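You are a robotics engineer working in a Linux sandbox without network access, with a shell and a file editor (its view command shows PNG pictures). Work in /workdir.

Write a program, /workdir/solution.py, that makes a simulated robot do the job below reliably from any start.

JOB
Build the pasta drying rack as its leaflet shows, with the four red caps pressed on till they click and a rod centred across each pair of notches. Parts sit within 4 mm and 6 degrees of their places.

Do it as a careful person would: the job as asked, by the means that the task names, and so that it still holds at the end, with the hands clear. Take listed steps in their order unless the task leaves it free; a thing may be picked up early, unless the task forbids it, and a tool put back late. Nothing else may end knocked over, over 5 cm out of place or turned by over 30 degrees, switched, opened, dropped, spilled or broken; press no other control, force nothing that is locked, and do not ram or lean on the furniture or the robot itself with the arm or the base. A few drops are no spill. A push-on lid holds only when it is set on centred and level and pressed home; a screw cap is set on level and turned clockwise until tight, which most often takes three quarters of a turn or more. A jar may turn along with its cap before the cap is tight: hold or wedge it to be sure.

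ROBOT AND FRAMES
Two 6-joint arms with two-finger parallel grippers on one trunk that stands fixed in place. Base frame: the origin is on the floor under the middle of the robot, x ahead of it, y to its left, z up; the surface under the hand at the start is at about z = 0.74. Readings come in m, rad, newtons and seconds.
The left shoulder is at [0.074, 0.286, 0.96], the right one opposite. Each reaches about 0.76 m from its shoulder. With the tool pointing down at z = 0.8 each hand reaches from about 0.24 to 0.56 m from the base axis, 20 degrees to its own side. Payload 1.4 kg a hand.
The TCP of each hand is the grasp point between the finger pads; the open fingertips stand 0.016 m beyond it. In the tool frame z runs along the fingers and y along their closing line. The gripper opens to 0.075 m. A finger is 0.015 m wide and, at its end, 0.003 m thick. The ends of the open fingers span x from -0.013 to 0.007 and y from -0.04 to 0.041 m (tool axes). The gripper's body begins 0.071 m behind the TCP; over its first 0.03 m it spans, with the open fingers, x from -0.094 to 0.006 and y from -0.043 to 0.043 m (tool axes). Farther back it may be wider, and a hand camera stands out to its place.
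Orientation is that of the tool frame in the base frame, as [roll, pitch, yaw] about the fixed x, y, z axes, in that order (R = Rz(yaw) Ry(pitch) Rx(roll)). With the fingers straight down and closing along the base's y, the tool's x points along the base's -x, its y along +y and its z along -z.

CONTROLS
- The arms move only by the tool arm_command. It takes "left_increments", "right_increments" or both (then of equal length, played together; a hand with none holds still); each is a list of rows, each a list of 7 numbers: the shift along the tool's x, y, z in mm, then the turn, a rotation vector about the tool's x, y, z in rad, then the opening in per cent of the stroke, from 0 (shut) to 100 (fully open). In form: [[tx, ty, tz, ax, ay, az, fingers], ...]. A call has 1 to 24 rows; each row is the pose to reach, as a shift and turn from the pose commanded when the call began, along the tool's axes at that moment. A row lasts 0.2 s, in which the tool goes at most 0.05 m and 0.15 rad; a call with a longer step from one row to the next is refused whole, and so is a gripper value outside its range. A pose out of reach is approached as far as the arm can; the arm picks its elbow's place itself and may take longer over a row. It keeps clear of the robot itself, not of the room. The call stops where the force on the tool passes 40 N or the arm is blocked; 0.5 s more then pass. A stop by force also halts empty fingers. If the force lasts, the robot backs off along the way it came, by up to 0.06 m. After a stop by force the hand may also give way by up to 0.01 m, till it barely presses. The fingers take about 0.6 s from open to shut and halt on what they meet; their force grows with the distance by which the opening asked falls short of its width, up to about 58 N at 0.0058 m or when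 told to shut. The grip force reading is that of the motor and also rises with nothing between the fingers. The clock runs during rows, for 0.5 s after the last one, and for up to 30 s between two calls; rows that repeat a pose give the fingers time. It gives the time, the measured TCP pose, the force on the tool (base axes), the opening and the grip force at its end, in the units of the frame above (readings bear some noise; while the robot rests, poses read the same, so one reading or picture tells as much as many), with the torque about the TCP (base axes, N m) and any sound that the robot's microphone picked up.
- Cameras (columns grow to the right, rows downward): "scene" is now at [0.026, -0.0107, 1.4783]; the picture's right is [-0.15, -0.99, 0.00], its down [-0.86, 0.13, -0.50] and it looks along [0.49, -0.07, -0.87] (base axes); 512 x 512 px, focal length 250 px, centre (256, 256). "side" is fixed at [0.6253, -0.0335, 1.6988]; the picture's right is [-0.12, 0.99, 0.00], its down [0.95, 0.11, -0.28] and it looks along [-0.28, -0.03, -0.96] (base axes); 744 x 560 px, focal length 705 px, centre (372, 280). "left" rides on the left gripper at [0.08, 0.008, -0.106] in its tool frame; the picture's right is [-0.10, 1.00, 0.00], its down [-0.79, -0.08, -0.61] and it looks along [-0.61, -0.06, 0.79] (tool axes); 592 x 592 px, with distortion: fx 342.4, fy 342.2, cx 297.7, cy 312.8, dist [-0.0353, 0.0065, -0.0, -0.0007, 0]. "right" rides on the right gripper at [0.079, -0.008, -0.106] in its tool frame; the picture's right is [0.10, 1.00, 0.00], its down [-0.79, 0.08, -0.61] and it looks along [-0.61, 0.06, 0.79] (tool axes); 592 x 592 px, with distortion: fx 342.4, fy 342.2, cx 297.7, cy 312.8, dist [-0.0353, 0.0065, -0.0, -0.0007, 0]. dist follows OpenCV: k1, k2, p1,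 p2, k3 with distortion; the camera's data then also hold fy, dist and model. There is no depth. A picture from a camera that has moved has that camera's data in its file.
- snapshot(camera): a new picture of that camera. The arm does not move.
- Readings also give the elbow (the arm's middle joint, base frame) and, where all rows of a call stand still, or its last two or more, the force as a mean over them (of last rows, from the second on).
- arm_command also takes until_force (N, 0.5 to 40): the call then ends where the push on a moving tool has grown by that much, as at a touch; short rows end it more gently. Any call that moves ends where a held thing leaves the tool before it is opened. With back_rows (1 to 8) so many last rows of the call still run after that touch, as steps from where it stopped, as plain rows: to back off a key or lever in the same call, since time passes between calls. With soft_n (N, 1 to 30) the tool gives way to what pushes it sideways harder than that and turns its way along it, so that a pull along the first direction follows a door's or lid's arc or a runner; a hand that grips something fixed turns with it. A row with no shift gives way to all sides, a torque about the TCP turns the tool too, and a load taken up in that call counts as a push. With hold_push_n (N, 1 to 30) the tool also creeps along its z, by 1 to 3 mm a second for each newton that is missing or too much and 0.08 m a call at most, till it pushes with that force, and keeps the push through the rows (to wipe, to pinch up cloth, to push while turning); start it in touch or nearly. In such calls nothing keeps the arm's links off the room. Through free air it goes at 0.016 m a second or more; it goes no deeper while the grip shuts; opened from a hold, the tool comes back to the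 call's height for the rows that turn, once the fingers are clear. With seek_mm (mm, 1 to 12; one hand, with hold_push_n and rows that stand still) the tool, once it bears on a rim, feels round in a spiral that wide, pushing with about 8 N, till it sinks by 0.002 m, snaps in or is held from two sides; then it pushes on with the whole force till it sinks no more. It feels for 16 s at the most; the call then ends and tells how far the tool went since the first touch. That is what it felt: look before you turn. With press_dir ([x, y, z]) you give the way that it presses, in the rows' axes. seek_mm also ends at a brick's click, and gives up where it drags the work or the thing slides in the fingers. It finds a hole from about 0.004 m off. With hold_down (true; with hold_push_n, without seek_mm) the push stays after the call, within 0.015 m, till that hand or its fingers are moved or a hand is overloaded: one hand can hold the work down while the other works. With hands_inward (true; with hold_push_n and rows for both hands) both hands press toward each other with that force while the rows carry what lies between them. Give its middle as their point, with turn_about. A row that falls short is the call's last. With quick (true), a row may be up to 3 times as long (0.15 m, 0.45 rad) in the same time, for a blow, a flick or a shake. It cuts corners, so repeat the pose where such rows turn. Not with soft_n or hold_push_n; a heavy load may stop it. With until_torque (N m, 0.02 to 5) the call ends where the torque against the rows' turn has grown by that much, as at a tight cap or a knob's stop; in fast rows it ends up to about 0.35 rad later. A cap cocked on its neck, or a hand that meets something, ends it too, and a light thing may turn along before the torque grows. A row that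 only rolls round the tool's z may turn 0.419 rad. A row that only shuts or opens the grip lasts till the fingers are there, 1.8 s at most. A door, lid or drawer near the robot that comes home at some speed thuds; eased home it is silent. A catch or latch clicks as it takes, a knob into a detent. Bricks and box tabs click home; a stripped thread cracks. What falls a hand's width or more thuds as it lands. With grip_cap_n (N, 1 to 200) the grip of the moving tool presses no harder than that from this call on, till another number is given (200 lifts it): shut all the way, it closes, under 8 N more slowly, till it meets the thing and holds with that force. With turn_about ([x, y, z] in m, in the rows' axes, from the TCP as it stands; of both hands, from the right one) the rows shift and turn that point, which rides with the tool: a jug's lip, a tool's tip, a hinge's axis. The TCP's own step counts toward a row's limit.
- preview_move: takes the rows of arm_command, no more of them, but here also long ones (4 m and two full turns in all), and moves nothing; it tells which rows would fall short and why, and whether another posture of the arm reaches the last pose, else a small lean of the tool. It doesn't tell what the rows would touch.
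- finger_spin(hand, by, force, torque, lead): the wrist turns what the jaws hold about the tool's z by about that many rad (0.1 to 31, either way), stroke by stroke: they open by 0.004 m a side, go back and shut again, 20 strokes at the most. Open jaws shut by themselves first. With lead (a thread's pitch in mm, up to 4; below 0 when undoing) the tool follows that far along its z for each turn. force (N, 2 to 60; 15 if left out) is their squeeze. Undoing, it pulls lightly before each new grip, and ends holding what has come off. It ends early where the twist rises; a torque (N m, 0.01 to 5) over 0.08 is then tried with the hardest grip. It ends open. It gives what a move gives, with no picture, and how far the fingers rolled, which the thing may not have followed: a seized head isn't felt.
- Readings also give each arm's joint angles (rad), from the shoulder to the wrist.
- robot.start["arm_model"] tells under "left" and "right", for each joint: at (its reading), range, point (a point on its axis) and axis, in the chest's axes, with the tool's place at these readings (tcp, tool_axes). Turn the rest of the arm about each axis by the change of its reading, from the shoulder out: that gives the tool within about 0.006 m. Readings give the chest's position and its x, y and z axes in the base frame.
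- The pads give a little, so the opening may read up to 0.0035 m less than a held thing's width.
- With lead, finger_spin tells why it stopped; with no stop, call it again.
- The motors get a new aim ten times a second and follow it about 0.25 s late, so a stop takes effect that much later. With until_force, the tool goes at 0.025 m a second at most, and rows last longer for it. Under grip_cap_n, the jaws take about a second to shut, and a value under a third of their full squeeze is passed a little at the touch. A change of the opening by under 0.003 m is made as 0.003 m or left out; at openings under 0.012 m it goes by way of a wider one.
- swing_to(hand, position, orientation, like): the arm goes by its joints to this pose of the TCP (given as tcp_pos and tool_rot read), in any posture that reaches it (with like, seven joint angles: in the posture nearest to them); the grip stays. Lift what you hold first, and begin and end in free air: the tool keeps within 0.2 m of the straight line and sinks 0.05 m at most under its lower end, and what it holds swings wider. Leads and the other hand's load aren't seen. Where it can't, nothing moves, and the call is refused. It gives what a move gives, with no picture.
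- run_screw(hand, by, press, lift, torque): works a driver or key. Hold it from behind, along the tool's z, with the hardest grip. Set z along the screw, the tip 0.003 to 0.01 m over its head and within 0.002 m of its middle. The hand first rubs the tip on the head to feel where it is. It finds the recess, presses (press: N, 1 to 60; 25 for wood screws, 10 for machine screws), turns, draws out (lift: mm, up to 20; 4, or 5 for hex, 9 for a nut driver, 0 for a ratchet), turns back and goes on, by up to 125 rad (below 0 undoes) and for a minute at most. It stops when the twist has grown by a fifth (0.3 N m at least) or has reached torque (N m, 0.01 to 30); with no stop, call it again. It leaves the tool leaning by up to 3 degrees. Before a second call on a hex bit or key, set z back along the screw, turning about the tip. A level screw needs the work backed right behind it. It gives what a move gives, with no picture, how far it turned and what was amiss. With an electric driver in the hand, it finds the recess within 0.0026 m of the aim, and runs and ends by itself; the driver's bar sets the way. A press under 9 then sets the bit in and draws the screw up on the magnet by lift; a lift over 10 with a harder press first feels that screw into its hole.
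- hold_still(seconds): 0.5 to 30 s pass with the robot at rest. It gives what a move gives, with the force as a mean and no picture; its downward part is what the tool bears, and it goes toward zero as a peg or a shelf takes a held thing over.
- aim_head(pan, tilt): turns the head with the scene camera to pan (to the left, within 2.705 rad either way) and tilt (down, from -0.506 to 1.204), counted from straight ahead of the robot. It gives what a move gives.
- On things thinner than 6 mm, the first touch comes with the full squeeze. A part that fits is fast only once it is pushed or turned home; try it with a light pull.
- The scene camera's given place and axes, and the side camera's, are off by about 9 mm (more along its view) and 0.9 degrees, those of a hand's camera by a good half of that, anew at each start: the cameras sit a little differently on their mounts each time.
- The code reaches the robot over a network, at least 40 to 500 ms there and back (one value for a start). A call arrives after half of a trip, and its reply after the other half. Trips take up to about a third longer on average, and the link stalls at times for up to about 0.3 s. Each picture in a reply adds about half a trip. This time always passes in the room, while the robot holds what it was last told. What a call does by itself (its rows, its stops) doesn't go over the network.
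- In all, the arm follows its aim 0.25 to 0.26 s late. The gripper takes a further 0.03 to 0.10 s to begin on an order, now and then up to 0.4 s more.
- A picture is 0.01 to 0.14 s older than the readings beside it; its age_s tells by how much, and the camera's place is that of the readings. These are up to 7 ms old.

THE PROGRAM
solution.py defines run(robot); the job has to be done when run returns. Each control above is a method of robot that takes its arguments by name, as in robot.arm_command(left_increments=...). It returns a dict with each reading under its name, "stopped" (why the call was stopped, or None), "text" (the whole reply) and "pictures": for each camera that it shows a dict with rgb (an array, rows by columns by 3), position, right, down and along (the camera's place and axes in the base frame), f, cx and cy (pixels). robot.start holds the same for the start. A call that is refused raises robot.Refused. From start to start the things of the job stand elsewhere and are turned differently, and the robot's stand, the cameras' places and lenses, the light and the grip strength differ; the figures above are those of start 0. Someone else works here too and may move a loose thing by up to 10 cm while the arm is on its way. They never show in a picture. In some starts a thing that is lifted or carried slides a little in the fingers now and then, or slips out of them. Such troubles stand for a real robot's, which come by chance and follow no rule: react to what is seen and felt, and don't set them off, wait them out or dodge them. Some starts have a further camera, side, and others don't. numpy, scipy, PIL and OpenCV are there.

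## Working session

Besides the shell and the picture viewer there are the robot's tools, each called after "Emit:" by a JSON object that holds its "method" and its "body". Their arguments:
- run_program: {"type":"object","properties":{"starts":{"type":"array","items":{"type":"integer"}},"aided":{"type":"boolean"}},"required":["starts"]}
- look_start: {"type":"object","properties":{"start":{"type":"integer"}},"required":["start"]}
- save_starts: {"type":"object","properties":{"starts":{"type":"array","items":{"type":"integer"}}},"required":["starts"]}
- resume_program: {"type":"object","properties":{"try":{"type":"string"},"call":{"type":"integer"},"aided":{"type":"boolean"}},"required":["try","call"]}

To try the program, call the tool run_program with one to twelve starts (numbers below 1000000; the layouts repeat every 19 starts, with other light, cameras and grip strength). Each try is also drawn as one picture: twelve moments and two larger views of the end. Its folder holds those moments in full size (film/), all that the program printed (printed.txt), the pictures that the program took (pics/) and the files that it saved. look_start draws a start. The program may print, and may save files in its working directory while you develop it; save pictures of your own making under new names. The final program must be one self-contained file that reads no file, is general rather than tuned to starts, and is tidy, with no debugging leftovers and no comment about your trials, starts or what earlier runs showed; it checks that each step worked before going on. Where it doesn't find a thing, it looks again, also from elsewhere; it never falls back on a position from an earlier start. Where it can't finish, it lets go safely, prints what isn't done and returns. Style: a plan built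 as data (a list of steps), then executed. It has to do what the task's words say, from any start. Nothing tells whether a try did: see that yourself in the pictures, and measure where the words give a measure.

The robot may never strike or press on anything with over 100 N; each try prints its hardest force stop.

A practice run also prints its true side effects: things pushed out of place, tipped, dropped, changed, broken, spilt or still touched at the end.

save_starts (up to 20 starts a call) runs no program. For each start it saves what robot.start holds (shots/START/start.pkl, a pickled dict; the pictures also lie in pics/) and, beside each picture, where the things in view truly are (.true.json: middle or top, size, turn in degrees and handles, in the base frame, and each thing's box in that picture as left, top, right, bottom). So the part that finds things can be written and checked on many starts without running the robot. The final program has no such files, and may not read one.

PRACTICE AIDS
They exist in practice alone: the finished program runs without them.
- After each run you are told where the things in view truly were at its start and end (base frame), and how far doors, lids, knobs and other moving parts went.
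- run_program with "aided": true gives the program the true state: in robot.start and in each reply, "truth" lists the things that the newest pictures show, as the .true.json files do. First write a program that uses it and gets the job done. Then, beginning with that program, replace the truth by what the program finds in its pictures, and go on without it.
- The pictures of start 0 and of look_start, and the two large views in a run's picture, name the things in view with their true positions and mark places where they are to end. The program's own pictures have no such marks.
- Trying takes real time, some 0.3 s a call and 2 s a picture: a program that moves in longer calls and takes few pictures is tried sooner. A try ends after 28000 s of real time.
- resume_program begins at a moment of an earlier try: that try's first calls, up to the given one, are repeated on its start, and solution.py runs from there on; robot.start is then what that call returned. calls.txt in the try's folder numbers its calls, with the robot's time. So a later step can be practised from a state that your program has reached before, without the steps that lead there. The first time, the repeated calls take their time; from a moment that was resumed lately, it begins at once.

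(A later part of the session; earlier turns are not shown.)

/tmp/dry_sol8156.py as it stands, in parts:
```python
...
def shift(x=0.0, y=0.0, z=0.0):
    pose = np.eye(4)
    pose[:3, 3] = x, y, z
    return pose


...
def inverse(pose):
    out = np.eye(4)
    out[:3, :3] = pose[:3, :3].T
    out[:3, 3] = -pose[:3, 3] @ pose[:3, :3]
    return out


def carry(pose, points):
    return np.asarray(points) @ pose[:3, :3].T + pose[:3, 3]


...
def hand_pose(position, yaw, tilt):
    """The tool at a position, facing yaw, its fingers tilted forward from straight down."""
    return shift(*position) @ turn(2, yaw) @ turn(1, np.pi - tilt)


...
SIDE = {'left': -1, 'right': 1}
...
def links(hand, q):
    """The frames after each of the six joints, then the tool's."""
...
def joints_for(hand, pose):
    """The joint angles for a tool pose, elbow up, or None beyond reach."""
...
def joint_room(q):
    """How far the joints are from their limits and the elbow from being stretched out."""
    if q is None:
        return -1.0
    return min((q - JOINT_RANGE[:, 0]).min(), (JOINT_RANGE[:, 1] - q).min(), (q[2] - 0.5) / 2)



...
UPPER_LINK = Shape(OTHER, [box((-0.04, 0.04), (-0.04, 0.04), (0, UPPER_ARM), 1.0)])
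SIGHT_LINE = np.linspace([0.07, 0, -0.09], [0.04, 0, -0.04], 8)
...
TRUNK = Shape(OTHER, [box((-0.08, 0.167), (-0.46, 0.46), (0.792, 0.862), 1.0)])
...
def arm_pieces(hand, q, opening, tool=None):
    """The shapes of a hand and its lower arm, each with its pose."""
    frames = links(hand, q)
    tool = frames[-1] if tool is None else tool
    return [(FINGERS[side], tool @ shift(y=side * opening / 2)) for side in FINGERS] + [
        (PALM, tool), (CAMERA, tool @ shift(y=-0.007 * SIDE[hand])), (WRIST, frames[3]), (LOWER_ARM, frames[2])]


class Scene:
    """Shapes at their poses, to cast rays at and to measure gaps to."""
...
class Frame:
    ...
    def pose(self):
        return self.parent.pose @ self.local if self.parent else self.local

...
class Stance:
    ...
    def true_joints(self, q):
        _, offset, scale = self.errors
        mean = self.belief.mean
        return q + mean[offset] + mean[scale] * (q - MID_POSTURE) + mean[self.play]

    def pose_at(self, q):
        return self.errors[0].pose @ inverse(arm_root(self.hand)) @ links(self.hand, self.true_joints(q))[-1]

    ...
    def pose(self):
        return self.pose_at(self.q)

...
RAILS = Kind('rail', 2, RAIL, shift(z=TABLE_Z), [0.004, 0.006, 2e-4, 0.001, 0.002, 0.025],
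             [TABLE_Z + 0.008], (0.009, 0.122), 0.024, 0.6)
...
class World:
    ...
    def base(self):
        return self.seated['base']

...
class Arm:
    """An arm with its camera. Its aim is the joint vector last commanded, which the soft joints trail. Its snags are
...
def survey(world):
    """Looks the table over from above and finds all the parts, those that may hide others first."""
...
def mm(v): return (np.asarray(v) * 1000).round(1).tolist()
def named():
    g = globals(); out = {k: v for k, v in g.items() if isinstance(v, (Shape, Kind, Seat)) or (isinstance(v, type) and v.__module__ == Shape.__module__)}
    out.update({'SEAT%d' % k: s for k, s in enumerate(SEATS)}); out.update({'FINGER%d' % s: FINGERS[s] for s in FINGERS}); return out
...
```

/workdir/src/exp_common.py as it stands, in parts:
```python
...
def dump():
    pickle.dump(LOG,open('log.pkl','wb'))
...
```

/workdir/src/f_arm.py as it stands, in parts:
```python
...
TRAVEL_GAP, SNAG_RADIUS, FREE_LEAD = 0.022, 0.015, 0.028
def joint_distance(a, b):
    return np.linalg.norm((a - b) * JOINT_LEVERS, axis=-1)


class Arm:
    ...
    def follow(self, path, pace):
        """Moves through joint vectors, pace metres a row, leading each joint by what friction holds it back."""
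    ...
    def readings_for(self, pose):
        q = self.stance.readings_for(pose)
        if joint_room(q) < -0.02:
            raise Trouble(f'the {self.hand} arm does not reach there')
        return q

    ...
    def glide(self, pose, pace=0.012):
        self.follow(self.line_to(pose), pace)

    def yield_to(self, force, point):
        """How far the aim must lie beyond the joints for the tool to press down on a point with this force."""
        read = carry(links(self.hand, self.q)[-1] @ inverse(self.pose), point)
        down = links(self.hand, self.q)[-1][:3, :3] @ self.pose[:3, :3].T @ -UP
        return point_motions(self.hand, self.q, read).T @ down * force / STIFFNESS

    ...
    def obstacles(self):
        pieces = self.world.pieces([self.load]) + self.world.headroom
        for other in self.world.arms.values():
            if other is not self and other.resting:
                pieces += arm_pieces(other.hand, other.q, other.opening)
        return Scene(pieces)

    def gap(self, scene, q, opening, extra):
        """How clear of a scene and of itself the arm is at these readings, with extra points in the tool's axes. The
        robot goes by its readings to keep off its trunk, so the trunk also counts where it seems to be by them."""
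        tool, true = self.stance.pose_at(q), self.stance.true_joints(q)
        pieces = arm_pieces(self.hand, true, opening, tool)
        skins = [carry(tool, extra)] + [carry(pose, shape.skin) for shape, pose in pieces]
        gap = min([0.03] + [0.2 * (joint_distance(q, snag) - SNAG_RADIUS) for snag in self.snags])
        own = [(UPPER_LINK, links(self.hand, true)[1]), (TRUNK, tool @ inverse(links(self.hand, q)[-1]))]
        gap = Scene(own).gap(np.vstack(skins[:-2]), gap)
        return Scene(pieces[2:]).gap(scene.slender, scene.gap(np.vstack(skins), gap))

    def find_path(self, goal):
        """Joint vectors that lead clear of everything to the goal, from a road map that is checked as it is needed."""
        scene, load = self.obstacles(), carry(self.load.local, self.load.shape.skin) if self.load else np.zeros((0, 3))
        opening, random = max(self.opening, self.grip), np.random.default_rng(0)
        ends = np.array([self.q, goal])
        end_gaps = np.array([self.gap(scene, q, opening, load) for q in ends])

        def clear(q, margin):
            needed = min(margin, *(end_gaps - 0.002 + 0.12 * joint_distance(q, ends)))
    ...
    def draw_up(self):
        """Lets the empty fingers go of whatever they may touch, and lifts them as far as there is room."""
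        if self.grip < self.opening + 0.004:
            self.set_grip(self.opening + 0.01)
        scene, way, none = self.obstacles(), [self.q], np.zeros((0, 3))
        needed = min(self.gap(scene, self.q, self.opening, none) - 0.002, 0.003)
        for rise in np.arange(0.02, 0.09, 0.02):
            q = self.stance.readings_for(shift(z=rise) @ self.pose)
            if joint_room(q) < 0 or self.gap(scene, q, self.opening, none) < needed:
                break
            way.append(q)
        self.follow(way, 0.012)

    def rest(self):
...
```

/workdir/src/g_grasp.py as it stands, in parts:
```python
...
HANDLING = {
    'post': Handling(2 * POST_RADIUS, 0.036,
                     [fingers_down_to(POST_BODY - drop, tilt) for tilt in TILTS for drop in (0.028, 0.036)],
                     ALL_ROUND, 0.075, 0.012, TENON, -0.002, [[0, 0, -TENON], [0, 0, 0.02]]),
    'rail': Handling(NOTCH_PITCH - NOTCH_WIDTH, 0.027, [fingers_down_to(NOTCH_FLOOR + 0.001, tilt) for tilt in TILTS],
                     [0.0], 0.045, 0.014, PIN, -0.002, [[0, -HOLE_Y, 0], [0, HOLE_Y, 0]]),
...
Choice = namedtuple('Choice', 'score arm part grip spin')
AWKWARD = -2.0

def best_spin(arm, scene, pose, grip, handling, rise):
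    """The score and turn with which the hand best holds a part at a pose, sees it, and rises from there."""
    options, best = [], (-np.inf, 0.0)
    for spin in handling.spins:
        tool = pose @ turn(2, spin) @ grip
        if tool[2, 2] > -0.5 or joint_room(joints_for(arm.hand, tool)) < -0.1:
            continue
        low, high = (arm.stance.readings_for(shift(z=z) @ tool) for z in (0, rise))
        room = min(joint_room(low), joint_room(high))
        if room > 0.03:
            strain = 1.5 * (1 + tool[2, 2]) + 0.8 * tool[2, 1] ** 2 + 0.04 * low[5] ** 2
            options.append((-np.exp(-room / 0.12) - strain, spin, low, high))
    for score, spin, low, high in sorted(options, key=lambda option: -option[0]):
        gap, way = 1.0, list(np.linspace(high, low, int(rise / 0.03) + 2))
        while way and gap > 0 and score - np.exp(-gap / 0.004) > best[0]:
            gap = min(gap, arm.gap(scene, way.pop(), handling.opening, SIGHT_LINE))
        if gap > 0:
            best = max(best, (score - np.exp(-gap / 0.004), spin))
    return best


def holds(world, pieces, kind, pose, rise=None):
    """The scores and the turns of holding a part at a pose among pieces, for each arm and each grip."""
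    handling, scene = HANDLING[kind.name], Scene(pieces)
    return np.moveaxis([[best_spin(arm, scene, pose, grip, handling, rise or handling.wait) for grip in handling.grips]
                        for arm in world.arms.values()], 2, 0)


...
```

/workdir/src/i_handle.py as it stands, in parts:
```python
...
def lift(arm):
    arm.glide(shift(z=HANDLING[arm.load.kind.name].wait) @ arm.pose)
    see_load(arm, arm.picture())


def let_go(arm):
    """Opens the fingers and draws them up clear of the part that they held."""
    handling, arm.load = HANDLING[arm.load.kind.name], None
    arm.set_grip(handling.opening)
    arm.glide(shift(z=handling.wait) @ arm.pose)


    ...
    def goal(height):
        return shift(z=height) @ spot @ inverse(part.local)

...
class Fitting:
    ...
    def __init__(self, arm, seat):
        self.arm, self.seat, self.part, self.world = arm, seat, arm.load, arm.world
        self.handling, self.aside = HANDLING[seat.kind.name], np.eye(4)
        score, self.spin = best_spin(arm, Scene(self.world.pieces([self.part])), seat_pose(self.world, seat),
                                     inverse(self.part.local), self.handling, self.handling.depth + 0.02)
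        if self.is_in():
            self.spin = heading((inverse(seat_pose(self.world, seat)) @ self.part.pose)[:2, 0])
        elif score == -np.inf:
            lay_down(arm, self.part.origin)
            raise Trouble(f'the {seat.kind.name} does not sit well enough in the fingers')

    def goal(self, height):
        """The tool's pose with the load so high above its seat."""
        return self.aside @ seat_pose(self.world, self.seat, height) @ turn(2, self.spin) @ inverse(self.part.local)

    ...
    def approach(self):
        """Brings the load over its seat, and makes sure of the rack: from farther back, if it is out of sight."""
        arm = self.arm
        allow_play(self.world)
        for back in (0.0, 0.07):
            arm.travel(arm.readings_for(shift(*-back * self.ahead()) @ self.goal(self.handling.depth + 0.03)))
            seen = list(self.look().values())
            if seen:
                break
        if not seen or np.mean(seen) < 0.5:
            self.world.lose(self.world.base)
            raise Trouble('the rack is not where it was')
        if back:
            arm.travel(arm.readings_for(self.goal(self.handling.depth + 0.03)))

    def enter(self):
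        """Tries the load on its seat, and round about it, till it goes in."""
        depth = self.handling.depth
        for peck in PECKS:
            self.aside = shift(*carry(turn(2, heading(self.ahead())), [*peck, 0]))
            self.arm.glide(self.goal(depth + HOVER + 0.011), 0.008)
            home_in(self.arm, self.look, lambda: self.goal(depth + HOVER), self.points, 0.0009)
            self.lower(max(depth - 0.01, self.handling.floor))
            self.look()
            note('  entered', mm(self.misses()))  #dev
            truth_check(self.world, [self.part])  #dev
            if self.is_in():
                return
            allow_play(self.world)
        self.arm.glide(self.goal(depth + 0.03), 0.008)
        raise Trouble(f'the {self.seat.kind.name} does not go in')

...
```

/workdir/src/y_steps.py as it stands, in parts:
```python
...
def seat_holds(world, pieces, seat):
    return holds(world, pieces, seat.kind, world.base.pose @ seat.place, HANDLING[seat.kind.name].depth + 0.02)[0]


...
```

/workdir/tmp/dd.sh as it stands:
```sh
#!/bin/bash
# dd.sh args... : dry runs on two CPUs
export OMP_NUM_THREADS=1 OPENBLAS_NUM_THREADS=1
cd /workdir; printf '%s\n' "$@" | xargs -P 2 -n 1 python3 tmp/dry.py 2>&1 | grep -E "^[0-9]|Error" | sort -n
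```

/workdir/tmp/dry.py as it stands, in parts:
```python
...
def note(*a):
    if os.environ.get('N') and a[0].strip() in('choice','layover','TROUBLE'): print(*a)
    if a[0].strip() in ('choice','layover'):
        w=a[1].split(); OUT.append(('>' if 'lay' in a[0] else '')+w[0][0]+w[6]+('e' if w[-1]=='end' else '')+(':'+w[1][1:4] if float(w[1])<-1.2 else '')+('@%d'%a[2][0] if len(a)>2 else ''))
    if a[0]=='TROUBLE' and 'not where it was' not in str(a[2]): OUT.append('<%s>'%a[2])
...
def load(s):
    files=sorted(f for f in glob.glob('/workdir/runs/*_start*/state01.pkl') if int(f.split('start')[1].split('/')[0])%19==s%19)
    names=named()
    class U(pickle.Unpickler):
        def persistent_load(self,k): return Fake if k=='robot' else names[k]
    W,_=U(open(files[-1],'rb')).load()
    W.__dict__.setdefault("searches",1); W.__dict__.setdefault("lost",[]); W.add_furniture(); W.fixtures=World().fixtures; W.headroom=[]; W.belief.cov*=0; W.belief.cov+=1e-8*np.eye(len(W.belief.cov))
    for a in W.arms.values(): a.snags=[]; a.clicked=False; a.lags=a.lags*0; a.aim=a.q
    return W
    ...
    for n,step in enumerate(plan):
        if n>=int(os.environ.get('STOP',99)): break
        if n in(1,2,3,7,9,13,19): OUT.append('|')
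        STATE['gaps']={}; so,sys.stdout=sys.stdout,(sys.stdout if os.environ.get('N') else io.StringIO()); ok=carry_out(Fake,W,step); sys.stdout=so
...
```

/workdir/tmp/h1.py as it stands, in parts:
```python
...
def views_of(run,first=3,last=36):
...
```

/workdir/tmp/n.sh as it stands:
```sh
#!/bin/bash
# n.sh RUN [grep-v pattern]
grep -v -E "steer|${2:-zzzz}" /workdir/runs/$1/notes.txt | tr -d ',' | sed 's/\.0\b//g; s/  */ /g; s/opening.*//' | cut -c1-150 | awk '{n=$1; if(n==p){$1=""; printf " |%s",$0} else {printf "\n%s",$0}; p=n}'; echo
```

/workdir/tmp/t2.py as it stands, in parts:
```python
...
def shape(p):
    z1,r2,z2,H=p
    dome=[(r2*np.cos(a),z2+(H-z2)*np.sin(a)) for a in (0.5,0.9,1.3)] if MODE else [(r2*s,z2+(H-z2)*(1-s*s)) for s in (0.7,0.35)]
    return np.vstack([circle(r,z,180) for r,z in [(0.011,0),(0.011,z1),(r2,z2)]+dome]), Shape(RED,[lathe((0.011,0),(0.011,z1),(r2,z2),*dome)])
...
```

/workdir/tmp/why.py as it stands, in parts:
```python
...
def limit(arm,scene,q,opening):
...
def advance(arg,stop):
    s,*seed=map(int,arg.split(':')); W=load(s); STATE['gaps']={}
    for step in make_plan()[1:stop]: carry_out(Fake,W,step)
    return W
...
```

```bash
cd /workdir; export OMP_NUM_THREADS=1 OPENBLAS_NUM_THREADS=1; python3 - <<'EOF'
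import sys; sys.path.insert(0,'tmp'); from ed import sub
s=open('src/f_arm.py').read(); a=s.index('    def gap(self, scene'); b=s.index('    def find_path')
s=s[:a]+'''    def gaps(self, scene, q, opening, extra):
        """How clear of a scene the fingers are at these readings, with extra points in the tool's axes, and how clear
        the rest of the arm is. The robot keeps off its trunk by its readings, so it also counts where they put it."""
        tool, true = self.stance.pose_at(q), self.stance.true_joints(q)
        pieces = arm_pieces(self.hand, true, opening, tool)
        skins = [carry(tool, extra)] + [carry(pose, shape.skin) for shape, pose in pieces]
        own = [(UPPER_LINK, links(self.hand, true)[1]), (TRUNK, tool @ inverse(links(self.hand, q)[-1]))]
        gap = min([0.03] + [0.2 * (joint_distance(q, snag) - SNAG_RADIUS) for snag in self.snags])
        gap = scene.gap(np.vstack(skins[3:]), Scene(own).gap(np.vstack(skins[:-2]), gap))
        return np.array([scene.gap(np.vstack(skins[:3])), Scene(pieces[2:]).gap(scene.slender, gap)])

    def gap(self, *arguments):
        return self.gaps(*arguments).min()

'''+s[b:]
open('src/f_arm.py','w').write(s)
sub('f_arm.py','''    def yield_to(self''','''    def rise(self, height):
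        """Goes straight up, as far as the arm reaches."""
        way = [self.stance.readings_for(shift(z=z) @ self.pose) for z in np.linspace(0, height, 6)[1:]]
        self.follow(list(itertools.takewhile(lambda q: joint_room(q) > -0.02, way)), 0.012)

    def yield_to(self''')
sub('f_arm.py','''        scene, way, none = self.obstacles(), [self.q], np.zeros((0, 3))
        needed = min(self.gap(scene, self.q, self.opening, none) - 0.002, 0.003)
        for rise in np.arange(0.02, 0.09, 0.02):
            q = self.stance.readings_for(shift(z=rise) @ self.pose)
            if joint_room(q) < 0 or self.gap(scene, q, self.opening, none) < needed:
                break
            way.append(q)
        self.follow(way, 0.012)
''','''        scene, height, none = self.obstacles(), 0.0, np.zeros((0, 3))
        needed = min(self.gap(scene, self.q, self.opening, none) - 0.002, 0.003)
        while height < 0.08:
            q = self.stance.readings_for(shift(z=height + 0.01) @ self.pose)
            if joint_room(q) < 0 or self.gap(scene, q, self.opening, none) < needed:
                break
            height += 0.01
        self.rise(height)
''')
sub('g_grasp.py','''            strain = 1.5 * (1 + tool[2, 2]) + 0.8 * tool[2, 1] ** 2 + 0.04 * low[5] ** 2
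''','''            strain = 1.5 * (1 + tool[2, 2]) + 0.8 * tool[2, 1] ** 2 + 0.5 * max(tool[2, 0], 0) + 0.04 * low[5] ** 2
''')
sub('g_grasp.py','''        gap, way = 1.0, list(np.linspace(high, low, int(rise / 0.03) + 2))
        while way and gap > 0 and score - np.exp(-gap / 0.004) > best[0]:
            gap = min(gap, arm.gap(scene, way.pop(), handling.opening, SIGHT_LINE))
        if gap > 0:
            best = max(best, (score - np.exp(-gap / 0.004), spin))
    return best
''','''        gaps, risk, way = np.ones(2), 0.0, list(np.linspace(high, low, int(rise / 0.03) + 2))
        while way and score - risk > best[0]:
            gaps = np.minimum(gaps, arm.gaps(scene, way.pop(), handling.opening, SIGHT_LINE))
            risk = np.exp(-gaps / 0.004) @ [1, 2] if gaps.min() > 0 else np.inf
        if score - risk > best[0]:
            best = score - risk, spin
    return best
''')
sub('g_grasp.py','AWKWARD = -2.0','AWKWARD, OVER_SEAT = -1.7, 0.022')
sub('i_handle.py',"    arm.glide(shift(z=HANDLING[arm.load.kind.name].wait) @ arm.pose)\n","    arm.rise(HANDLING[arm.load.kind.name].wait)\n")
sub('i_handle.py',"    arm.glide(shift(z=handling.wait) @ arm.pose)\n","    arm.rise(handling.wait)\n")
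sub('i_handle.py',"self.handling, self.handling.depth + 0.02)","self.handling, self.handling.depth + OVER_SEAT)")
sub('i_handle.py',"self.handling.depth + 0.03","self.handling.depth + OVER_SEAT",2)
sub('i_handle.py',"self.goal(depth + 0.03)","self.goal(depth + OVER_SEAT)")
sub('y_steps.py','''    return holds(world, pieces, seat.kind, world.base.pose @ seat.place, HANDLING[seat.kind.name].depth + 0.02)[0]
''','''    """How much worse than the best one each arm and grip is for a seat."""
    rise = HANDLING[seat.kind.name].depth + OVER_SEAT
    scores = holds(world, pieces, seat.kind, world.base.pose @ seat.place, rise)[0]
    return scores - max(scores.max(), -9)
''')
EOF
sed -i "s/float(w\[1\])<-1.2/float(w[1])<-1.1/" tmp/dry.py; A=1 timeout 578 tmp/dd.sh $(seq 0 18)
```

```text
0 9 7 | | | r36 r16 r20 r20 | r32 >r-4@324 r16 | l32 r20 l28 r28 | r20e r16e l24e l20e l20e l24e | 43s
1 9 7 | | | r40 r24 r28 r24 | r36:1.1 >r0@364 r20 | l40 r28 r32 r32 | r12 r12 r12 r16 r12 l12 | 40s
2 9 7 | >r32@281 | | r36 r20 r24 r32 | r32 >r0:1.1@330 r16 | l36 r24 r24 r36 | r24e r20e r16e l24e l24e l24e | 58s
3 9 7 | >r32@286 | >r12@466 >r0@364 | r44 r20 r32 r28 | r40:1.2 l36:1.2 | l40 r24 l20 r40 | l28e l24e l24e l20e l20e l20e | 61s
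4 9 7 | | | r36 r16 r24 r24 | r32 >r-4@330 r16 | l36 r24 r28 r-12 | r28e r28e l24e l24e l20e l8 | 34s
5 9 7 | | | l44 r24 r32 r28 | r44:1.2 >r0@349 r28 | l32 r28 l32 r20 | l28e l24e l20e l20e l16e l20e | 33s
6 9 7 | >r32@287 | | r32 r16 r20 r24 | r28 >r-4@326 r16 | l36 r20 r24 r20 | r12 r12 r8e l24e l20e l20e | 51s
7 9 7 | >r44:2.3@293 | >r0@395 >r-12:1.2@251 >r-4@308 | r28 r12 r16 r12 | r24 r4:2.3 {wPOST3} | r32 r20 r24 r-4 | r24e r24e r20e l8 l12 l4 | 65s
8 9 7 | | | r36 r28 r24 r32 | r36 r20 | r40 r32 r24 r40 | r24e r20e r20e r20e r24e r28e | 32s
9 9 7 | | | r40 r20 r28 r28 | r36:1.1 >r0@341 r24 | r44 r24 r32 r44:1.2 | l20e l24e l20e l20e l20e l20e | 33s
10 9 7 | | >r4@416 >r-8:1.7@330 | r40 r20 r24 r24 | r36:1.1 r20 | l40 r20 l48:1.1 r-28:1.6 | l16e l12 l8 l12 l8 l16 | 46s
11 9 7 | >r32@272 | | r36 r20 r24 r16 | r32 >r0@344 r20 | l40 r24 r28 r12 | r20e r16e l28e l24e l24e l24e | 76s
12 9 7 | >r24@286 >r16@246 | >r8@415 >r-12:1.8@301 >r4@330 | r36 <the right arm finds no clear way> <the right arm finds no clear way> <the right arm finds no clear way> <the right arm finds no clear way> <the right arm finds no clear way> FAILED 3 73s
13 9 7 | | | r40 r20 r24 r20 | r36 >r-4@327 r16 | r44 r24 r36 r36 | r24e r24e r16e l24e l24e l24e | 41s
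14 9 7 | | | r40 r20 r28 r24 | r36:1.1 >r-4@322 r16 | l36 r24 r32 r36 | l28e l24e l20e l20e l16e l8 | 40s
15 9 7 | >r28@392 | | r40 r24 r28 r32 | r36:1.1 r20 | r44 r28 r28 r36 | r24e r24e r20e l24e l20e l20e | 52s
16 9 7 | >r24@296 | | r32 r20 r20 r24 | r28 >r-4@326 r16 | r36 r24 r20 r-12 | r12 r16 r12 r16 r20 r16 | 70s
17 9 7 | | | r40 r28 r28 r24 | r40:1.1 >r0@353 r24 | r48 r32 r36 r40 | r24e r24e r24e l24e l20e l24e | 33s
18 9 7 | >r28@383 | | r40 r24 r28 r20 | r40:1.1 >r0@362 r24 | l40 r32 r32 r16 | r28e r20e l24e l28e l24e l28e | 72s
```

```bash
cd /workdir; export OMP_NUM_THREADS=1 OPENBLAS_NUM_THREADS=1; cat > tmp/w2.py <<'EOF'
import sys; sys.path.insert(0,'/workdir/tmp'); from why import *
fp=Arm.find_path
def f(self,goal):
    try: return fp(self,goal)
    except Trouble:
        sc=self.obstacles()
        for q in (self.q,goal):
            print('end',self.hand,mm(self.stance.pose_at(q)[:3,3]),q.round(2))
            for z in np.arange(0,0.25,0.02):
                r=self.stance.readings_for(shift(z=z)@self.stance.pose_at(q))
                print('  ',round(z,2),round(joint_room(r),2),*( [] if r is None else ['%.3f %s'%limit(self,sc,r,self.opening)]),end=';')
            print()
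        raise SystemExit
Arm.find_path=f
advance(sys.argv[1],int(sys.argv[2]))
EOF
N=1 python3 tmp/w2.py 12 4
```

```text
 layover right -0.67 [544.2, -45.6, 740.5] tilt 24 spin 0.35 [286.2, -232.9, 739.8]
 layover right -0.45 [539.6, -131.8, 740.4] tilt 16 spin 0.17 [246.5, -173.8, 739.8]
 layover right -0.95 [316.7, -21.3, 740.0] tilt 8 spin 0.00 [415.7, -29.9, 768.0]
 layover right -1.83 [218.9, -5.2, 740.2] tilt -12 spin 0.00 [301.3, -52.5, 739.9]
 layover right -0.91 [301.3, -52.5, 739.9] tilt 4 spin 0.00 [330.1, -51.9, 739.9]
 choice right -0.68 [370.4, -223.8, 767.0] tilt 36 spin 0.17
end right [363.3, -225.2, 973.1] [ 0.26 -0.23  2.14  0.61  1.65  0.08]
   0.0 0.82 0.008 fPOS;   0.02 0.78 0.025 fPOS;   0.04 0.74 0.030 c?;   0.06 0.69 0.030 c?;   0.08 0.61 0.030 c?;   0.1 0.53 0.030 c?;   0.12 0.45 0.030 c?;   0.14 0.37 0.030 c?;   0.16 0.29 0.030 c?;   0.18 0.19 0.030 c?;   0.2 0.09 0.030 c?;   0.22 -0.03 0.030 c?;   0.24 -0.21 0.030 c?;
end right [474.7, 76.7, 942.1] [0.74 0.77 0.98 0.75 1.61 0.03]
   0.0 0.24 0.030 c?;   0.02 0.19 0.030 c?;   0.04 0.13 0.030 c?;   0.06 0.03 0.030 c?;   0.08 -1.0;   0.1 -1.0;   0.12 -1.0;   0.14 -1.0;   0.16 -1.0;   0.18 -1.0;   0.2 -1.0;   0.22 -1.0;   0.24 -1.0;
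```

```bash
cd /workdir; export OMP_NUM_THREADS=1 OPENBLAS_NUM_THREADS=1; python3 - <<'EOF'
s=open('tmp/w2.py').read()
s=s.replace("        raise SystemExit","""        ld=carry(self.load.local,self.load.shape.skin) if self.load else np.zeros((0,3))
        for q in np.linspace(self.q,goal,15):
            t=self.stance.pose_at(q); print(mm(t[:3,3]),mm(self.gaps(sc,q,self.opening,ld)),limit(self,sc,q,self.opening),min((Scene([o]).gap(carry(t,ld)),NAMES.get(id(o[0]),'?')) for o in sc.pieces) if self.load else '')
        print(self.snags,self.opening,self.grip)
        raise SystemExit""")
open('tmp/w2.py','w').write(s)
EOF
python3 tmp/w2.py 12 4 | tail -16
```

```text
[363.3, -225.2, 973.1] [-4.4, 30.0] (np.float64(0.008297993552195293), 'fPOS') (np.float64(-0.004387712652373921), 'POST')
[378.6, -209.0, 979.6] [5.0, 30.0] (np.float64(0.01713418948853962), 'fPOS') (np.float64(0.005006331244295947), 'POST')
[393.3, -191.7, 984.7] [27.8, 30.0] (0.03, 'c?') (np.float64(0.02775576764317339), 'POST')
[407.2, -173.1, 988.5] [30.0, 30.0] (0.03, 'c?') (0.03, '?')
[420.3, -153.5, 990.9] [30.0, 30.0] (0.03, 'c?') (0.03, '?')
[432.3, -132.9, 991.9] [30.0, 30.0] (0.03, 'c?') (0.03, '?')
[443.1, -111.5, 991.5] [30.0, 30.0] (0.03, 'c?') (0.03, '?')
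[452.7, -89.2, 989.8] [30.0, 30.0] (0.03, 'c?') (0.03, '?')
[460.8, -66.3, 986.7] [30.0, 30.0] (0.03, 'c?') (0.03, '?')
[467.4, -42.9, 982.3] [30.0, 30.0] (0.03, 'c?') (0.03, '?')
[472.3, -19.1, 976.6] [30.0, 30.0] (0.03, 'c?') (0.03, '?')
[475.6, 5.0, 969.7] [30.0, 30.0] (0.03, 'c?') (0.03, '?')
[477.1, 29.1, 961.6] [30.0, 30.0] (0.03, 'c?') (0.03, '?')
[476.8, 53.0, 952.4] [30.0, 30.0] (0.03, 'c?') (0.03, '?')
[474.7, 76.7, 942.1] [22.0, 30.0] (0.03, 'c?') (np.float64(0.021999999999999797), 'BASE')
[] 0.016499999999999997 0
```

```bash
cd /workdir; export OMP_NUM_THREADS=1 OPENBLAS_NUM_THREADS=1; mkdir -p runs/099_start12; cat > tmp/h4.py <<'EOF'
import sys,time,pickle; sys.path.insert(0,'/workdir/tmp'); from h1 import *
W,V=views_of('027_start12'); G['look_at']=lambda arm,spots:[v for v in V if v.stance.hand==arm.hand]; Arm.find_camera=(lambda *a:0)
survey(W); ids={id(v):k for k,v in named().items()}; ids[id(W.arms['left'].robot)]='robot'
class P(pickle.Pickler):
    def persistent_id(self,o): return ids.get(id(o))
P(open('runs/099_start12/state01.pkl','wb')).dump((W,0))
EOF
python3 tmp/h4.py | tail -1 | cut -c1-400; grep -h "truly, at the" -r runs/027_start12/*.txt | head -1 | cut -c1-200; A=1 STOP=13 timeout 560 tmp/dd.sh 12 $(for s in 0 1 2 3 4 5 6 7 8 9 10 11 12 13 14 15 16 17 18; do echo $s:2; done)
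```

```text
[0] truth rail[0.1, -0.1, 0.1] rail[-0.6, -0.5, 0.3] rod[-0.5, 0.2, -0.3] rod[-0.8, 0.5, 0.1] rod[-0.6, 0.3, 0.0] rod[-0.7, 0.3, 0.0] rod[-0.7, 0.4, -0.1] rod[-1.0, 0.3, 0.4] post[0.7, -1.0, 0.2] post[0.7, -0.7, 0.2] post[0.5, -0.1, 0.1] post[0.6, -0.4, 0.2] cap[0.9, -0.5, 1.0] cap[-0.0, -0.6, 1.0] cap[-4.6, -85.7, 0.9] cap[0.4, 0.5, 0.9]
0:2 9 7 | | | r36 r16 r20 r20 | r32 MOVE[349, -114] r36:1.2 >r-4@324 r16 | l32 r20 l28 r28 28s
ValueError: not enough values to unpack (expected 2, got 0)
ValueError: not enough values to unpack (expected 2, got 0)
1:2 9 7 | | | r40 r24 r28 r24 | r36:1.1 MOVE[392, -71] r40:1.1 >r0@364 r20 | l40 r28 r32 r32 24s
2:2 9 7 | >r32@281 | | r36 r20 r24 r32 | r32 MOVE[342, -114] r32 >r0:1.1@330 r16 | l36 r24 r24 r36 53s
3:2 9 7 | >r32@286 | >r12@466 MOVE[353, -1] | r44 r20 r32 r28 | r40:1.3 >r0@364 r24 | l40 r24 l20 r40 57s
4:2 9 7 | | | r36 r16 r24 r24 | r32 >r-4@330 MOVE[306, -73] r12:1.3 | l36 r24 r28 r-12 25s
5:2 9 7 | | | l44 r24 r32 r28 | r44:1.2 >r0@349 MOVE[282, 119] >r0@349 r28 | l32 r28 l32 r20 26s
6:2 9 7 | >r32@287 | | r32 r16 r20 r24 | r28 >r-4@326 MOVE[307, -86] r8:1.1 | l36 r20 r24 r20 36s
7:2 9 7 | >r44:2.3@293 | >r0@395 MOVE[268, -71] >r-4@395 >r-12:1.2@251 >r-4@308 | r28 r12 r16 r12 | r24 r4:2.3 {wPOST3} | r32 r20 r24 r-4 49s
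8:2 9 7 | | | r36 r28 r24 r32 | r36 r20 MOVE[337, -124] r20 | r40 r32 r24 r40 18s
9:2 9 7 | | | r40 r20 r28 r28 | r36:1.1 >r0@341 MOVE[232, -87] >r-8:1.4@327 r20 | r44 r24 r32 r44:1.2 20s
10:2 9 7 | | >r4@416 MOVE[304, -80] >r4@416 >r-8:1.7@330 | r40 r20 r24 r24 | r36:1.1 r20 | l40 r20 l48:1.1 r-28:1.6 26s
11:2 9 7 | >r32@272 | | r36 r20 r24 r16 | r32 MOVE[349, -112] r32 >r0@344 r20 | l40 r24 r28 r12 54s
13:2 9 7 | | | r40 r20 r24 r20 | r36 MOVE[282, -19] >r-8:1.1@373 r36:1.1 >r0@327 r16 | r44 r24 r36 r36 27s
14:2 9 7 | | | r40 r20 r28 r24 | r36:1.1 MOVE[317, -29] >r-4:1.1@351 r36:1.1 r16:1.2 | l36 r24 r32 r36 24s
15:2 9 7 | >r28@392 | | r40 r24 r28 r32 | r36:1.1 r20 MOVE[302, -38] >r4@354 r24 | r44 r28 r28 r36 35s
16:2 9 7 | >r24@296 | | r32 r20 r20 r24 | r28 >r-4@326 MOVE[238, -134] >r-4@326 r16 | r36 r24 r20 r-12 52s
17:2 9 7 | | | r40 r28 r28 r24 | r40:1.1 >r0@353 MOVE[319, -98] r20:1.3 | r48 r32 r36 r40 19s
18:2 9 7 | >r28@383 | | r40 r24 r28 r20 | r40:1.1 >r0@362 MOVE[300, -41] >r0@362 r24 | l40 r32 r32 r16 56s
```

```bash
cd /workdir; export OMP_NUM_THREADS=1 OPENBLAS_NUM_THREADS=1; python3 tmp/dry.py 12 2>&1 | tail -5 | cut -c1-200; cat > tmp/mv.py <<'EOF'
"""moves of things in the truth of aided runs that happen while no hand is near"""
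import sys,pickle,numpy as np
for run in sys.argv[1:]:
    log=pickle.load(open('/workdir/runs/%s/log.pkl'%run,'rb')); L=open('/workdir/runs/%s/notes.txt'%run).read().splitlines()
    for l in L:
        if 'not where it was' in l:
            k=int(l.split(']')[0][1:]); T=lambda k:[x for j in range(k,-1,-1) if log[j][2].get('truth') for x in [log[j][2]['truth']]][0]
            g=lambda t:t['things'] if isinstance(t,dict) else t
            a,b=g(T(k-4)),g(T(k+12))
            f=lambda a,b:[(x['name'],x['centre'],x['yaw']) for x in a if min(np.linalg.norm(np.subtract(x['centre'],y['centre'])) for y in b)>0.01]
            print(run,l[:70],'\n   ',f(a,b),'\n  ->',f(b,a))
EOF
python3 tmp/mv.py 027_start12 027_start14 027_start16 027_start17 | cut -c1-330
```

```text
    ~~~~~~~~~~~^^^^^^^^^^^^^^^^^^^^^^^^
  File "/tmp/dry_sol8412.py", line 1936, in clear_rails
    first, second = sorted(loose(world, RAILS), key=lambda rail: -rail.pose[0, 3])
    ^^^^^^^^^^^^^
ValueError: not enough values to unpack (expected 2, got 0)
027_start12 [173] TROUBLE fit the far right post the post is not where it was 
    [] 
  -> []
027_start12 [331] TROUBLE fit the near rail the rail is not where it was 
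    [('notched rail', [0.331, -0.056, 0.751], -89.0)] 
  -> [('notched rail', [0.283, 0.014, 0.751], -89.0)]
027_start14 [322] TROUBLE fit the far left cap the cap is not where it was 
    [('post cap', [0.281, -0.256, 0.75], -38.0)] 
  -> [('post cap', [0.358, -0.25, 0.75], -52.0)]
027_start16 [220] TROUBLE fit the near rail the rail is not where it was 
    [('notched rail', [0.273, -0.131, 0.751], -101.0)] 
  -> [('notched rail', [0.322, -0.148, 0.751], -103.0)]
027_start17 [188] TROUBLE fit the far rail the rail is not where it was 
    [('notched rail', [0.355, -0.051, 0.751], -85.0)] 
  -> [('notched rail', [0.381, -0.066, 0.751], -81.0)]
```

```bash
cd /workdir; export OMP_NUM_THREADS=1 OPENBLAS_NUM_THREADS=1; python3 - <<'EOF'
import sys; sys.path.insert(0,'/workdir/tmp'); from dry import *
W=load(12); print([(p.kind.name,p.kind is RAILS,p.seat) for p in W.parts][:4]); print(type(W.parts[1].kind), type(W.parts[1].kind) is Kind)
EOF
grep -n "kind" tmp/h1.py | head -3
```

```text
[('base', False, None), ('rail', True, None), ('rail', True, None), ('rod', False, None)]
<class 'dry.Kind'> True
```

```bash
cd /workdir; export OMP_NUM_THREADS=1 OPENBLAS_NUM_THREADS=1; N=1 STOP=1 python3 tmp/dry.py 12 2>&1 | tail -5 | cut -c1-200;  python3 - <<'EOF'
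import sys; sys.path.insert(0,'/workdir/tmp'); from dry import *
W=load(12)
for a in W.arms.values(): print(a.hand,a.resting,a.q,mm(a.pose[:3,3]))
EOF
```

```text
find the parts: the right arm finds no clear way
TROUBLE find the parts the right arm finds no clear way
12 <the right arm finds no clear way> 9 7 1s
left False [-0.6599 -0.1485  1.7091  1.3892  1.5694 -0.014 ] [229.6, 442.0, 1041.2]
right False [0.496  0.9707 1.0405 0.6999 1.6548 0.143 ] [540.2, -45.0, 821.1]
```

```bash
cd /workdir; export OMP_NUM_THREADS=1 OPENBLAS_NUM_THREADS=1; python3 - <<'EOF'
s=open('tmp/dry.py').read()
s=s.replace("a.lags=a.lags*0; a.aim=a.q","a.lags=a.lags*0; a.stance.q=joints_for(a.hand,hand_pose((0.24,-0.44*SIDE[a.hand],1.04),-0.65*SIDE[a.hand],0.2)); a.aim=a.q; a.resting=True")
s=s.replace("        if n in(1,2,3","        if seed and (n==0 or n==1 and STATE['kind']=='rail'): continue\n        if n in(1,2,3")
s=s.replace("if n>=int(os.environ.get('STOP',99)): break","if n>=int(os.environ.get('STOP',99 if not seed else 13 if seed[0]%2 else 9)): break")
open('tmp/dry.py','w').write(s)
EOF
A=1 X0=0.17 timeout 578 tmp/dd.sh 12 $(for s in 0 1 2 3 4 5 6 7 9 10 11 12 14 16 18; do echo $s:4 $s:6 $s:8; done) | cut -c1-220
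```

```text
0:4 | | r36 r16 r20 r20 | r32 >r-4@324 MOVE[229, -9] >r-8:1.6@324 r16 12s
0:6 | | r36 r16 r20 r20 | r32 MOVE[346, -48] r32 >r-4@324 r16 11s
0:8 | | r36 r16 r20 r20 | r32 MOVE[322, -138] >l-4@281 >r20:1.6@353 r32 >r0@339 r20 13s
1:4 | | r40 r24 r28 r24 | r36:1.1 MOVE[325, -83] >r0@378 r40:1.1 r16 11s
1:6 | | r40 r24 r28 r24 | r36:1.1 MOVE[366, -68] r40:1.1 >r0@364 r20 11s
1:8 | | r40 r24 r28 r24 | r36:1.1 MOVE[349, -51] r36:1.1 >r0@364 r20 12s
2:4 | | r36 r20 r24 r32 | r32 >r0:1.1@330 MOVE[310, 3] >l16:1.3@330 r16 12s
2:6 | | r36 r20 r24 r32 | r32 MOVE[282, -110] >r0:1.1@359 r32 >r0@330 r16 10s
2:8 | | r36 r20 r24 r32 | r32 MOVE[311, -66] >r0:1.1@359 r32 r12 9s
3:4 | >r12@466 >r0@364 MOVE[325, -61] | r44 r20 r32 r28 | r44:1.2 r20:1.4 9s
3:6 | >r12@466 MOVE[364, 19] | r44 r20 r32 r28 | r40:1.2 >r0@364 r24 10s
3:8 | >r12@466 >r0@364 MOVE[225, -97] | r44 r20 r32 r28 | r44:1.2 >l-8:1.6@336 l28:1.1 11s
4:4 | | r36 r16 r24 r24 | r32 >r-4@330 MOVE[195, -33] >r-24:2.7@258 >r-4@330 r16 11s
4:6 | | r36 r16 r24 r24 | r32 MOVE[359, -117] r32:1.1 >r-4@330 r16 10s
4:8 | | r36 r16 r24 r24 | r32 MOVE[300, -85] >r-4@358 r32 >r4@344 r20 11s
5:4 | | l44 r24 r32 r28 | r44:1.2 MOVE[321, -66] >r0@363 r44:1.2 >r12@378 r28 10s
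5:6 | | l44 r24 r32 r28 | r44:1.2 MOVE[329, -56] >r0@378 r44:1.2 r24:1.2 9s
5:8 | | l44 r24 r32 r28 | r44:1.2 MOVE[312, -90] >r0@363 r44:1.2 >r8@363 r28 10s
6:4 | | r32 r16 r20 r24 | r28 >r-4@326 MOVE[345, -84] r20 10s
6:6 | | r32 r16 r20 r24 | r28 >r-4@326 MOVE[282, -113] >r0@326 r16 11s
6:8 | | r32 r16 r20 r24 | r28 MOVE[334, -147] r28:1.2 >r-4@326 r16 10s
7:4 | >r0@395 MOVE[274, 45] >r0@395 >r-8:1.6@309 | r28 r12 r16 r12 | r24 r8 12s
7:6 | >r0@395 >r-8:1.6@309 MOVE[211, -89] >r-20:1.7@252 >r-4@309 | r28 r12 r16 r12 | r24 r8 14s
7:8 | >r0@395 >r-8:1.6@309 MOVE[290, -9] >r0@309 | r28 r12 r16 r12 | r24 r8 13s
9:4 | | r40 r20 r28 r28 | r36:1.1 MOVE[323, -11] >l0@284 >l4@356 r36:1.1 >r0@341 r24 11s
9:6 | | r40 r20 r28 r28 | r36:1.1 >r0@341 MOVE[314, 37] >l16:1.4@356 r24 10s
9:8 | | r40 r20 r28 r28 | r36:1.1 MOVE[324, -97] >l0@284 >r20:1.6@356 r36:1.1 >r0@341 r24 11s
10:4 | >r4@416 MOVE[324, 7] >r8@416 >r-8:1.7@330 | r40 r20 r24 r24 | r36:1.1 r20 10s
10:6 | >r4@416 MOVE[269, -16] >r0:1.1@416 >r-8:1.7@330 | r40 r20 r24 r24 | r36:1.1 r20 10s
10:8 | >r4@416 MOVE[277, -68] >r0@416 >r-8:1.7@330 | r40 r20 r24 r24 | r36:1.1 r20 10s
11:4 | | r36 r20 r24 r16 | r32 MOVE[359, -101] r32 >r0@344 r20 11s
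11:6 | | r36 r20 r24 r16 | r32 >r0@344 MOVE[311, -33] r16 10s
11:8 | | r36 r20 r24 r16 | r32 MOVE[375, -142] r48:1.4 >r0@344 r20 11s
12 9 7 | >r16@266 >r24@286 | >r8@416 >r-12:1.8@301 >r0@330 | r36 r16 r24 r24 | r32 r20 | l24 r20 l28 r-16 | r12 l12 l8 l8 l8 l8 | 88s
12:4 | >r8@416 >r-12:1.8@301 MOVE[180, -20] | r36 r16 r24 r24 | r32 <no arm can bring a rail there> <no arm can bring a rail there> <no arm can bring a rail there> <no arm can bring a rail there> <no arm can bring a rail
12:6 | >r8@416 >r-12:1.8@301 MOVE[200, 69] >l-24:1.8@244 >r-4:1.1@330 | r36 r16 r24 r24 | r32 r20 11s
12:8 | >r8@416 >r-12:1.8@301 MOVE[244, 72] | r36 r16 r24 r24 | r32 >r0:1.1@316 r16:1.1 10s
14:4 | | r40 r20 r28 r24 | r36:1.1 >r-4@322 MOVE[193, -100] >r-28:2.2@250 >r-4@322 r16 10s
14:6 | | r40 r20 r28 r24 | r36:1.1 >r-4@322 MOVE[297, -12] >r4@337 r20 10s
14:8 | | r40 r20 r28 r24 | r36:1.1 MOVE[327, 0] >r-4:1.2@279 >l0@351 r36:1.1 >r0@337 r20 11s
16:4 | | r32 r20 r20 r24 | r28 >r-4@326 MOVE[224, -143] >r-8:1.3@326 r16 10s
16:6 | | r32 r20 r20 r24 | r28 MOVE[334, -142] r24:1.1 >r-4@326 r16 9s
16:8 | | r32 r20 r20 r24 | r28 MOVE[329, -150] r24:1.2 >r-4@326 r16 9s
18:4 | | r40 r24 r28 r20 | r40:1.1 >r0@362 MOVE[316, -57] r16:1.3 10s
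18:6 | | r40 r24 r28 r20 | r40:1.1 MOVE[392, -36] r40:1.1 >r0@362 r24 10s
18:8 | | r40 r24 r28 r20 | r40:1.1 >r0@362 MOVE[301, -45] >r0@362 r24 12s
```

```bash
cd /workdir; export OMP_NUM_THREADS=1 OPENBLAS_NUM_THREADS=1; bash tmp/n.sh 027_start11 | awk -F'[][]' '$2>418 && $2<450' | cut -c1-230; cat tmp/ov.py; OWN=1 python3 tmp/ov.py 027_start11 13 14 2 1 433 438 442 446 | tail -1
```

```text
[425] miss [[0.1 0.5 8.7]]
[427] miss [[-0.3 -1.2 0.7]]
[430] at grasp [1.7 -2.9 -3.8]
[431] shut 10.6 [1.7 -2.9 -3.8]
[433] load True [-0.3 -2.9 0.1 -1 3.6 -5.8] 
[438] rack oooooooo..o | load True [-2 0.1 3 1.6 -9.2 6.1]
[440] rack oooooooo..o | load True [1 -0 -1.5 -0.2 4.5 -0.4] | miss [[-2.9 -1 10.7] [-2.9 -1.4 10]]
[442] rack oooooooo..o | load False [0 -0 0 0 0 0] | miss [[-1.8 0 5.3] [-1.8 0 5]]
[444] rack oooooooo..o | load True [0.9 -0 -1.5 -0.2 6.9 -0.5] | miss [[-2 -0.8 0] [-2 -0.4 -0.7]]
[446] rack oooooooo..o | load False [0 -0 0 0 0 0] | miss [[0.4 0.3 -0.4] [0.4 0.5 -0.4]]
[448] rack oooooooo..o | load True [-0.1 0 0.2 -0.1 -1.4 1.2] | entered [[0.2 -0 1.3] [0.2 0.1 1.4]] | truth rod[-0.8 -0.4 0.3]
"""ov.py RUN from stop cols scale n[:cx,cy,r]... overlays after the last tracking of each picture (own code unless NEW=1)"""
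import sys,os; sys.path.insert(0,'/workdir'); import replay,cv2,numpy as np
run=sys.argv[1]; replay.setup(None if os.environ.get('NEW') else '/workdir/runs/%s/solution.py'%run); G=replay.G
cols,sc=int(sys.argv[4]),int(sys.argv[5]); want={int(a.split(':')[0]):tuple(map(int,(a.split(':')+['296,296,296'])[1].split(','))) for a in sys.argv[6:]}; out={}
if not os.environ.get('V'): G['note']=lambda *a:None
tr=G['World'].track
def f(self,view,*a,**k):
    n=G['Recorder'].current.count
    if n>max(want): raise G['Halt']()
    r=tr(self,view,*a,**k)
    if n in want:
        x,y,R=want[n]; im=replay.overlay(self,view,scale=sc); im=np.pad(im,((400*sc,)*2,(400*sc,)*2,(0,0)))
        out[n]=im[(400+y-R)*sc:(400+y+R)*sc,(400+x-R)*sc:(400+x+R)*sc].copy(); cv2.putText(out[n],str(n),(5,20),0,0.7,(0,255,255),2)
    return r
G['World'].track=f
replay.play(run,int(sys.argv[2]),int(sys.argv[3]))
a=[out[n] for n in want if n in out]; S=max(i.shape[0] for i in a); a=[cv2.resize(i,(S,S)) for i in a]; a+=[0*a[0]]*(-len(a)%cols)
cv2.imwrite('/workdir/tmp/m.png',np.vstack([np.hstack(a[k:k+cols]) for k in range(0,len(a),cols)]))
```

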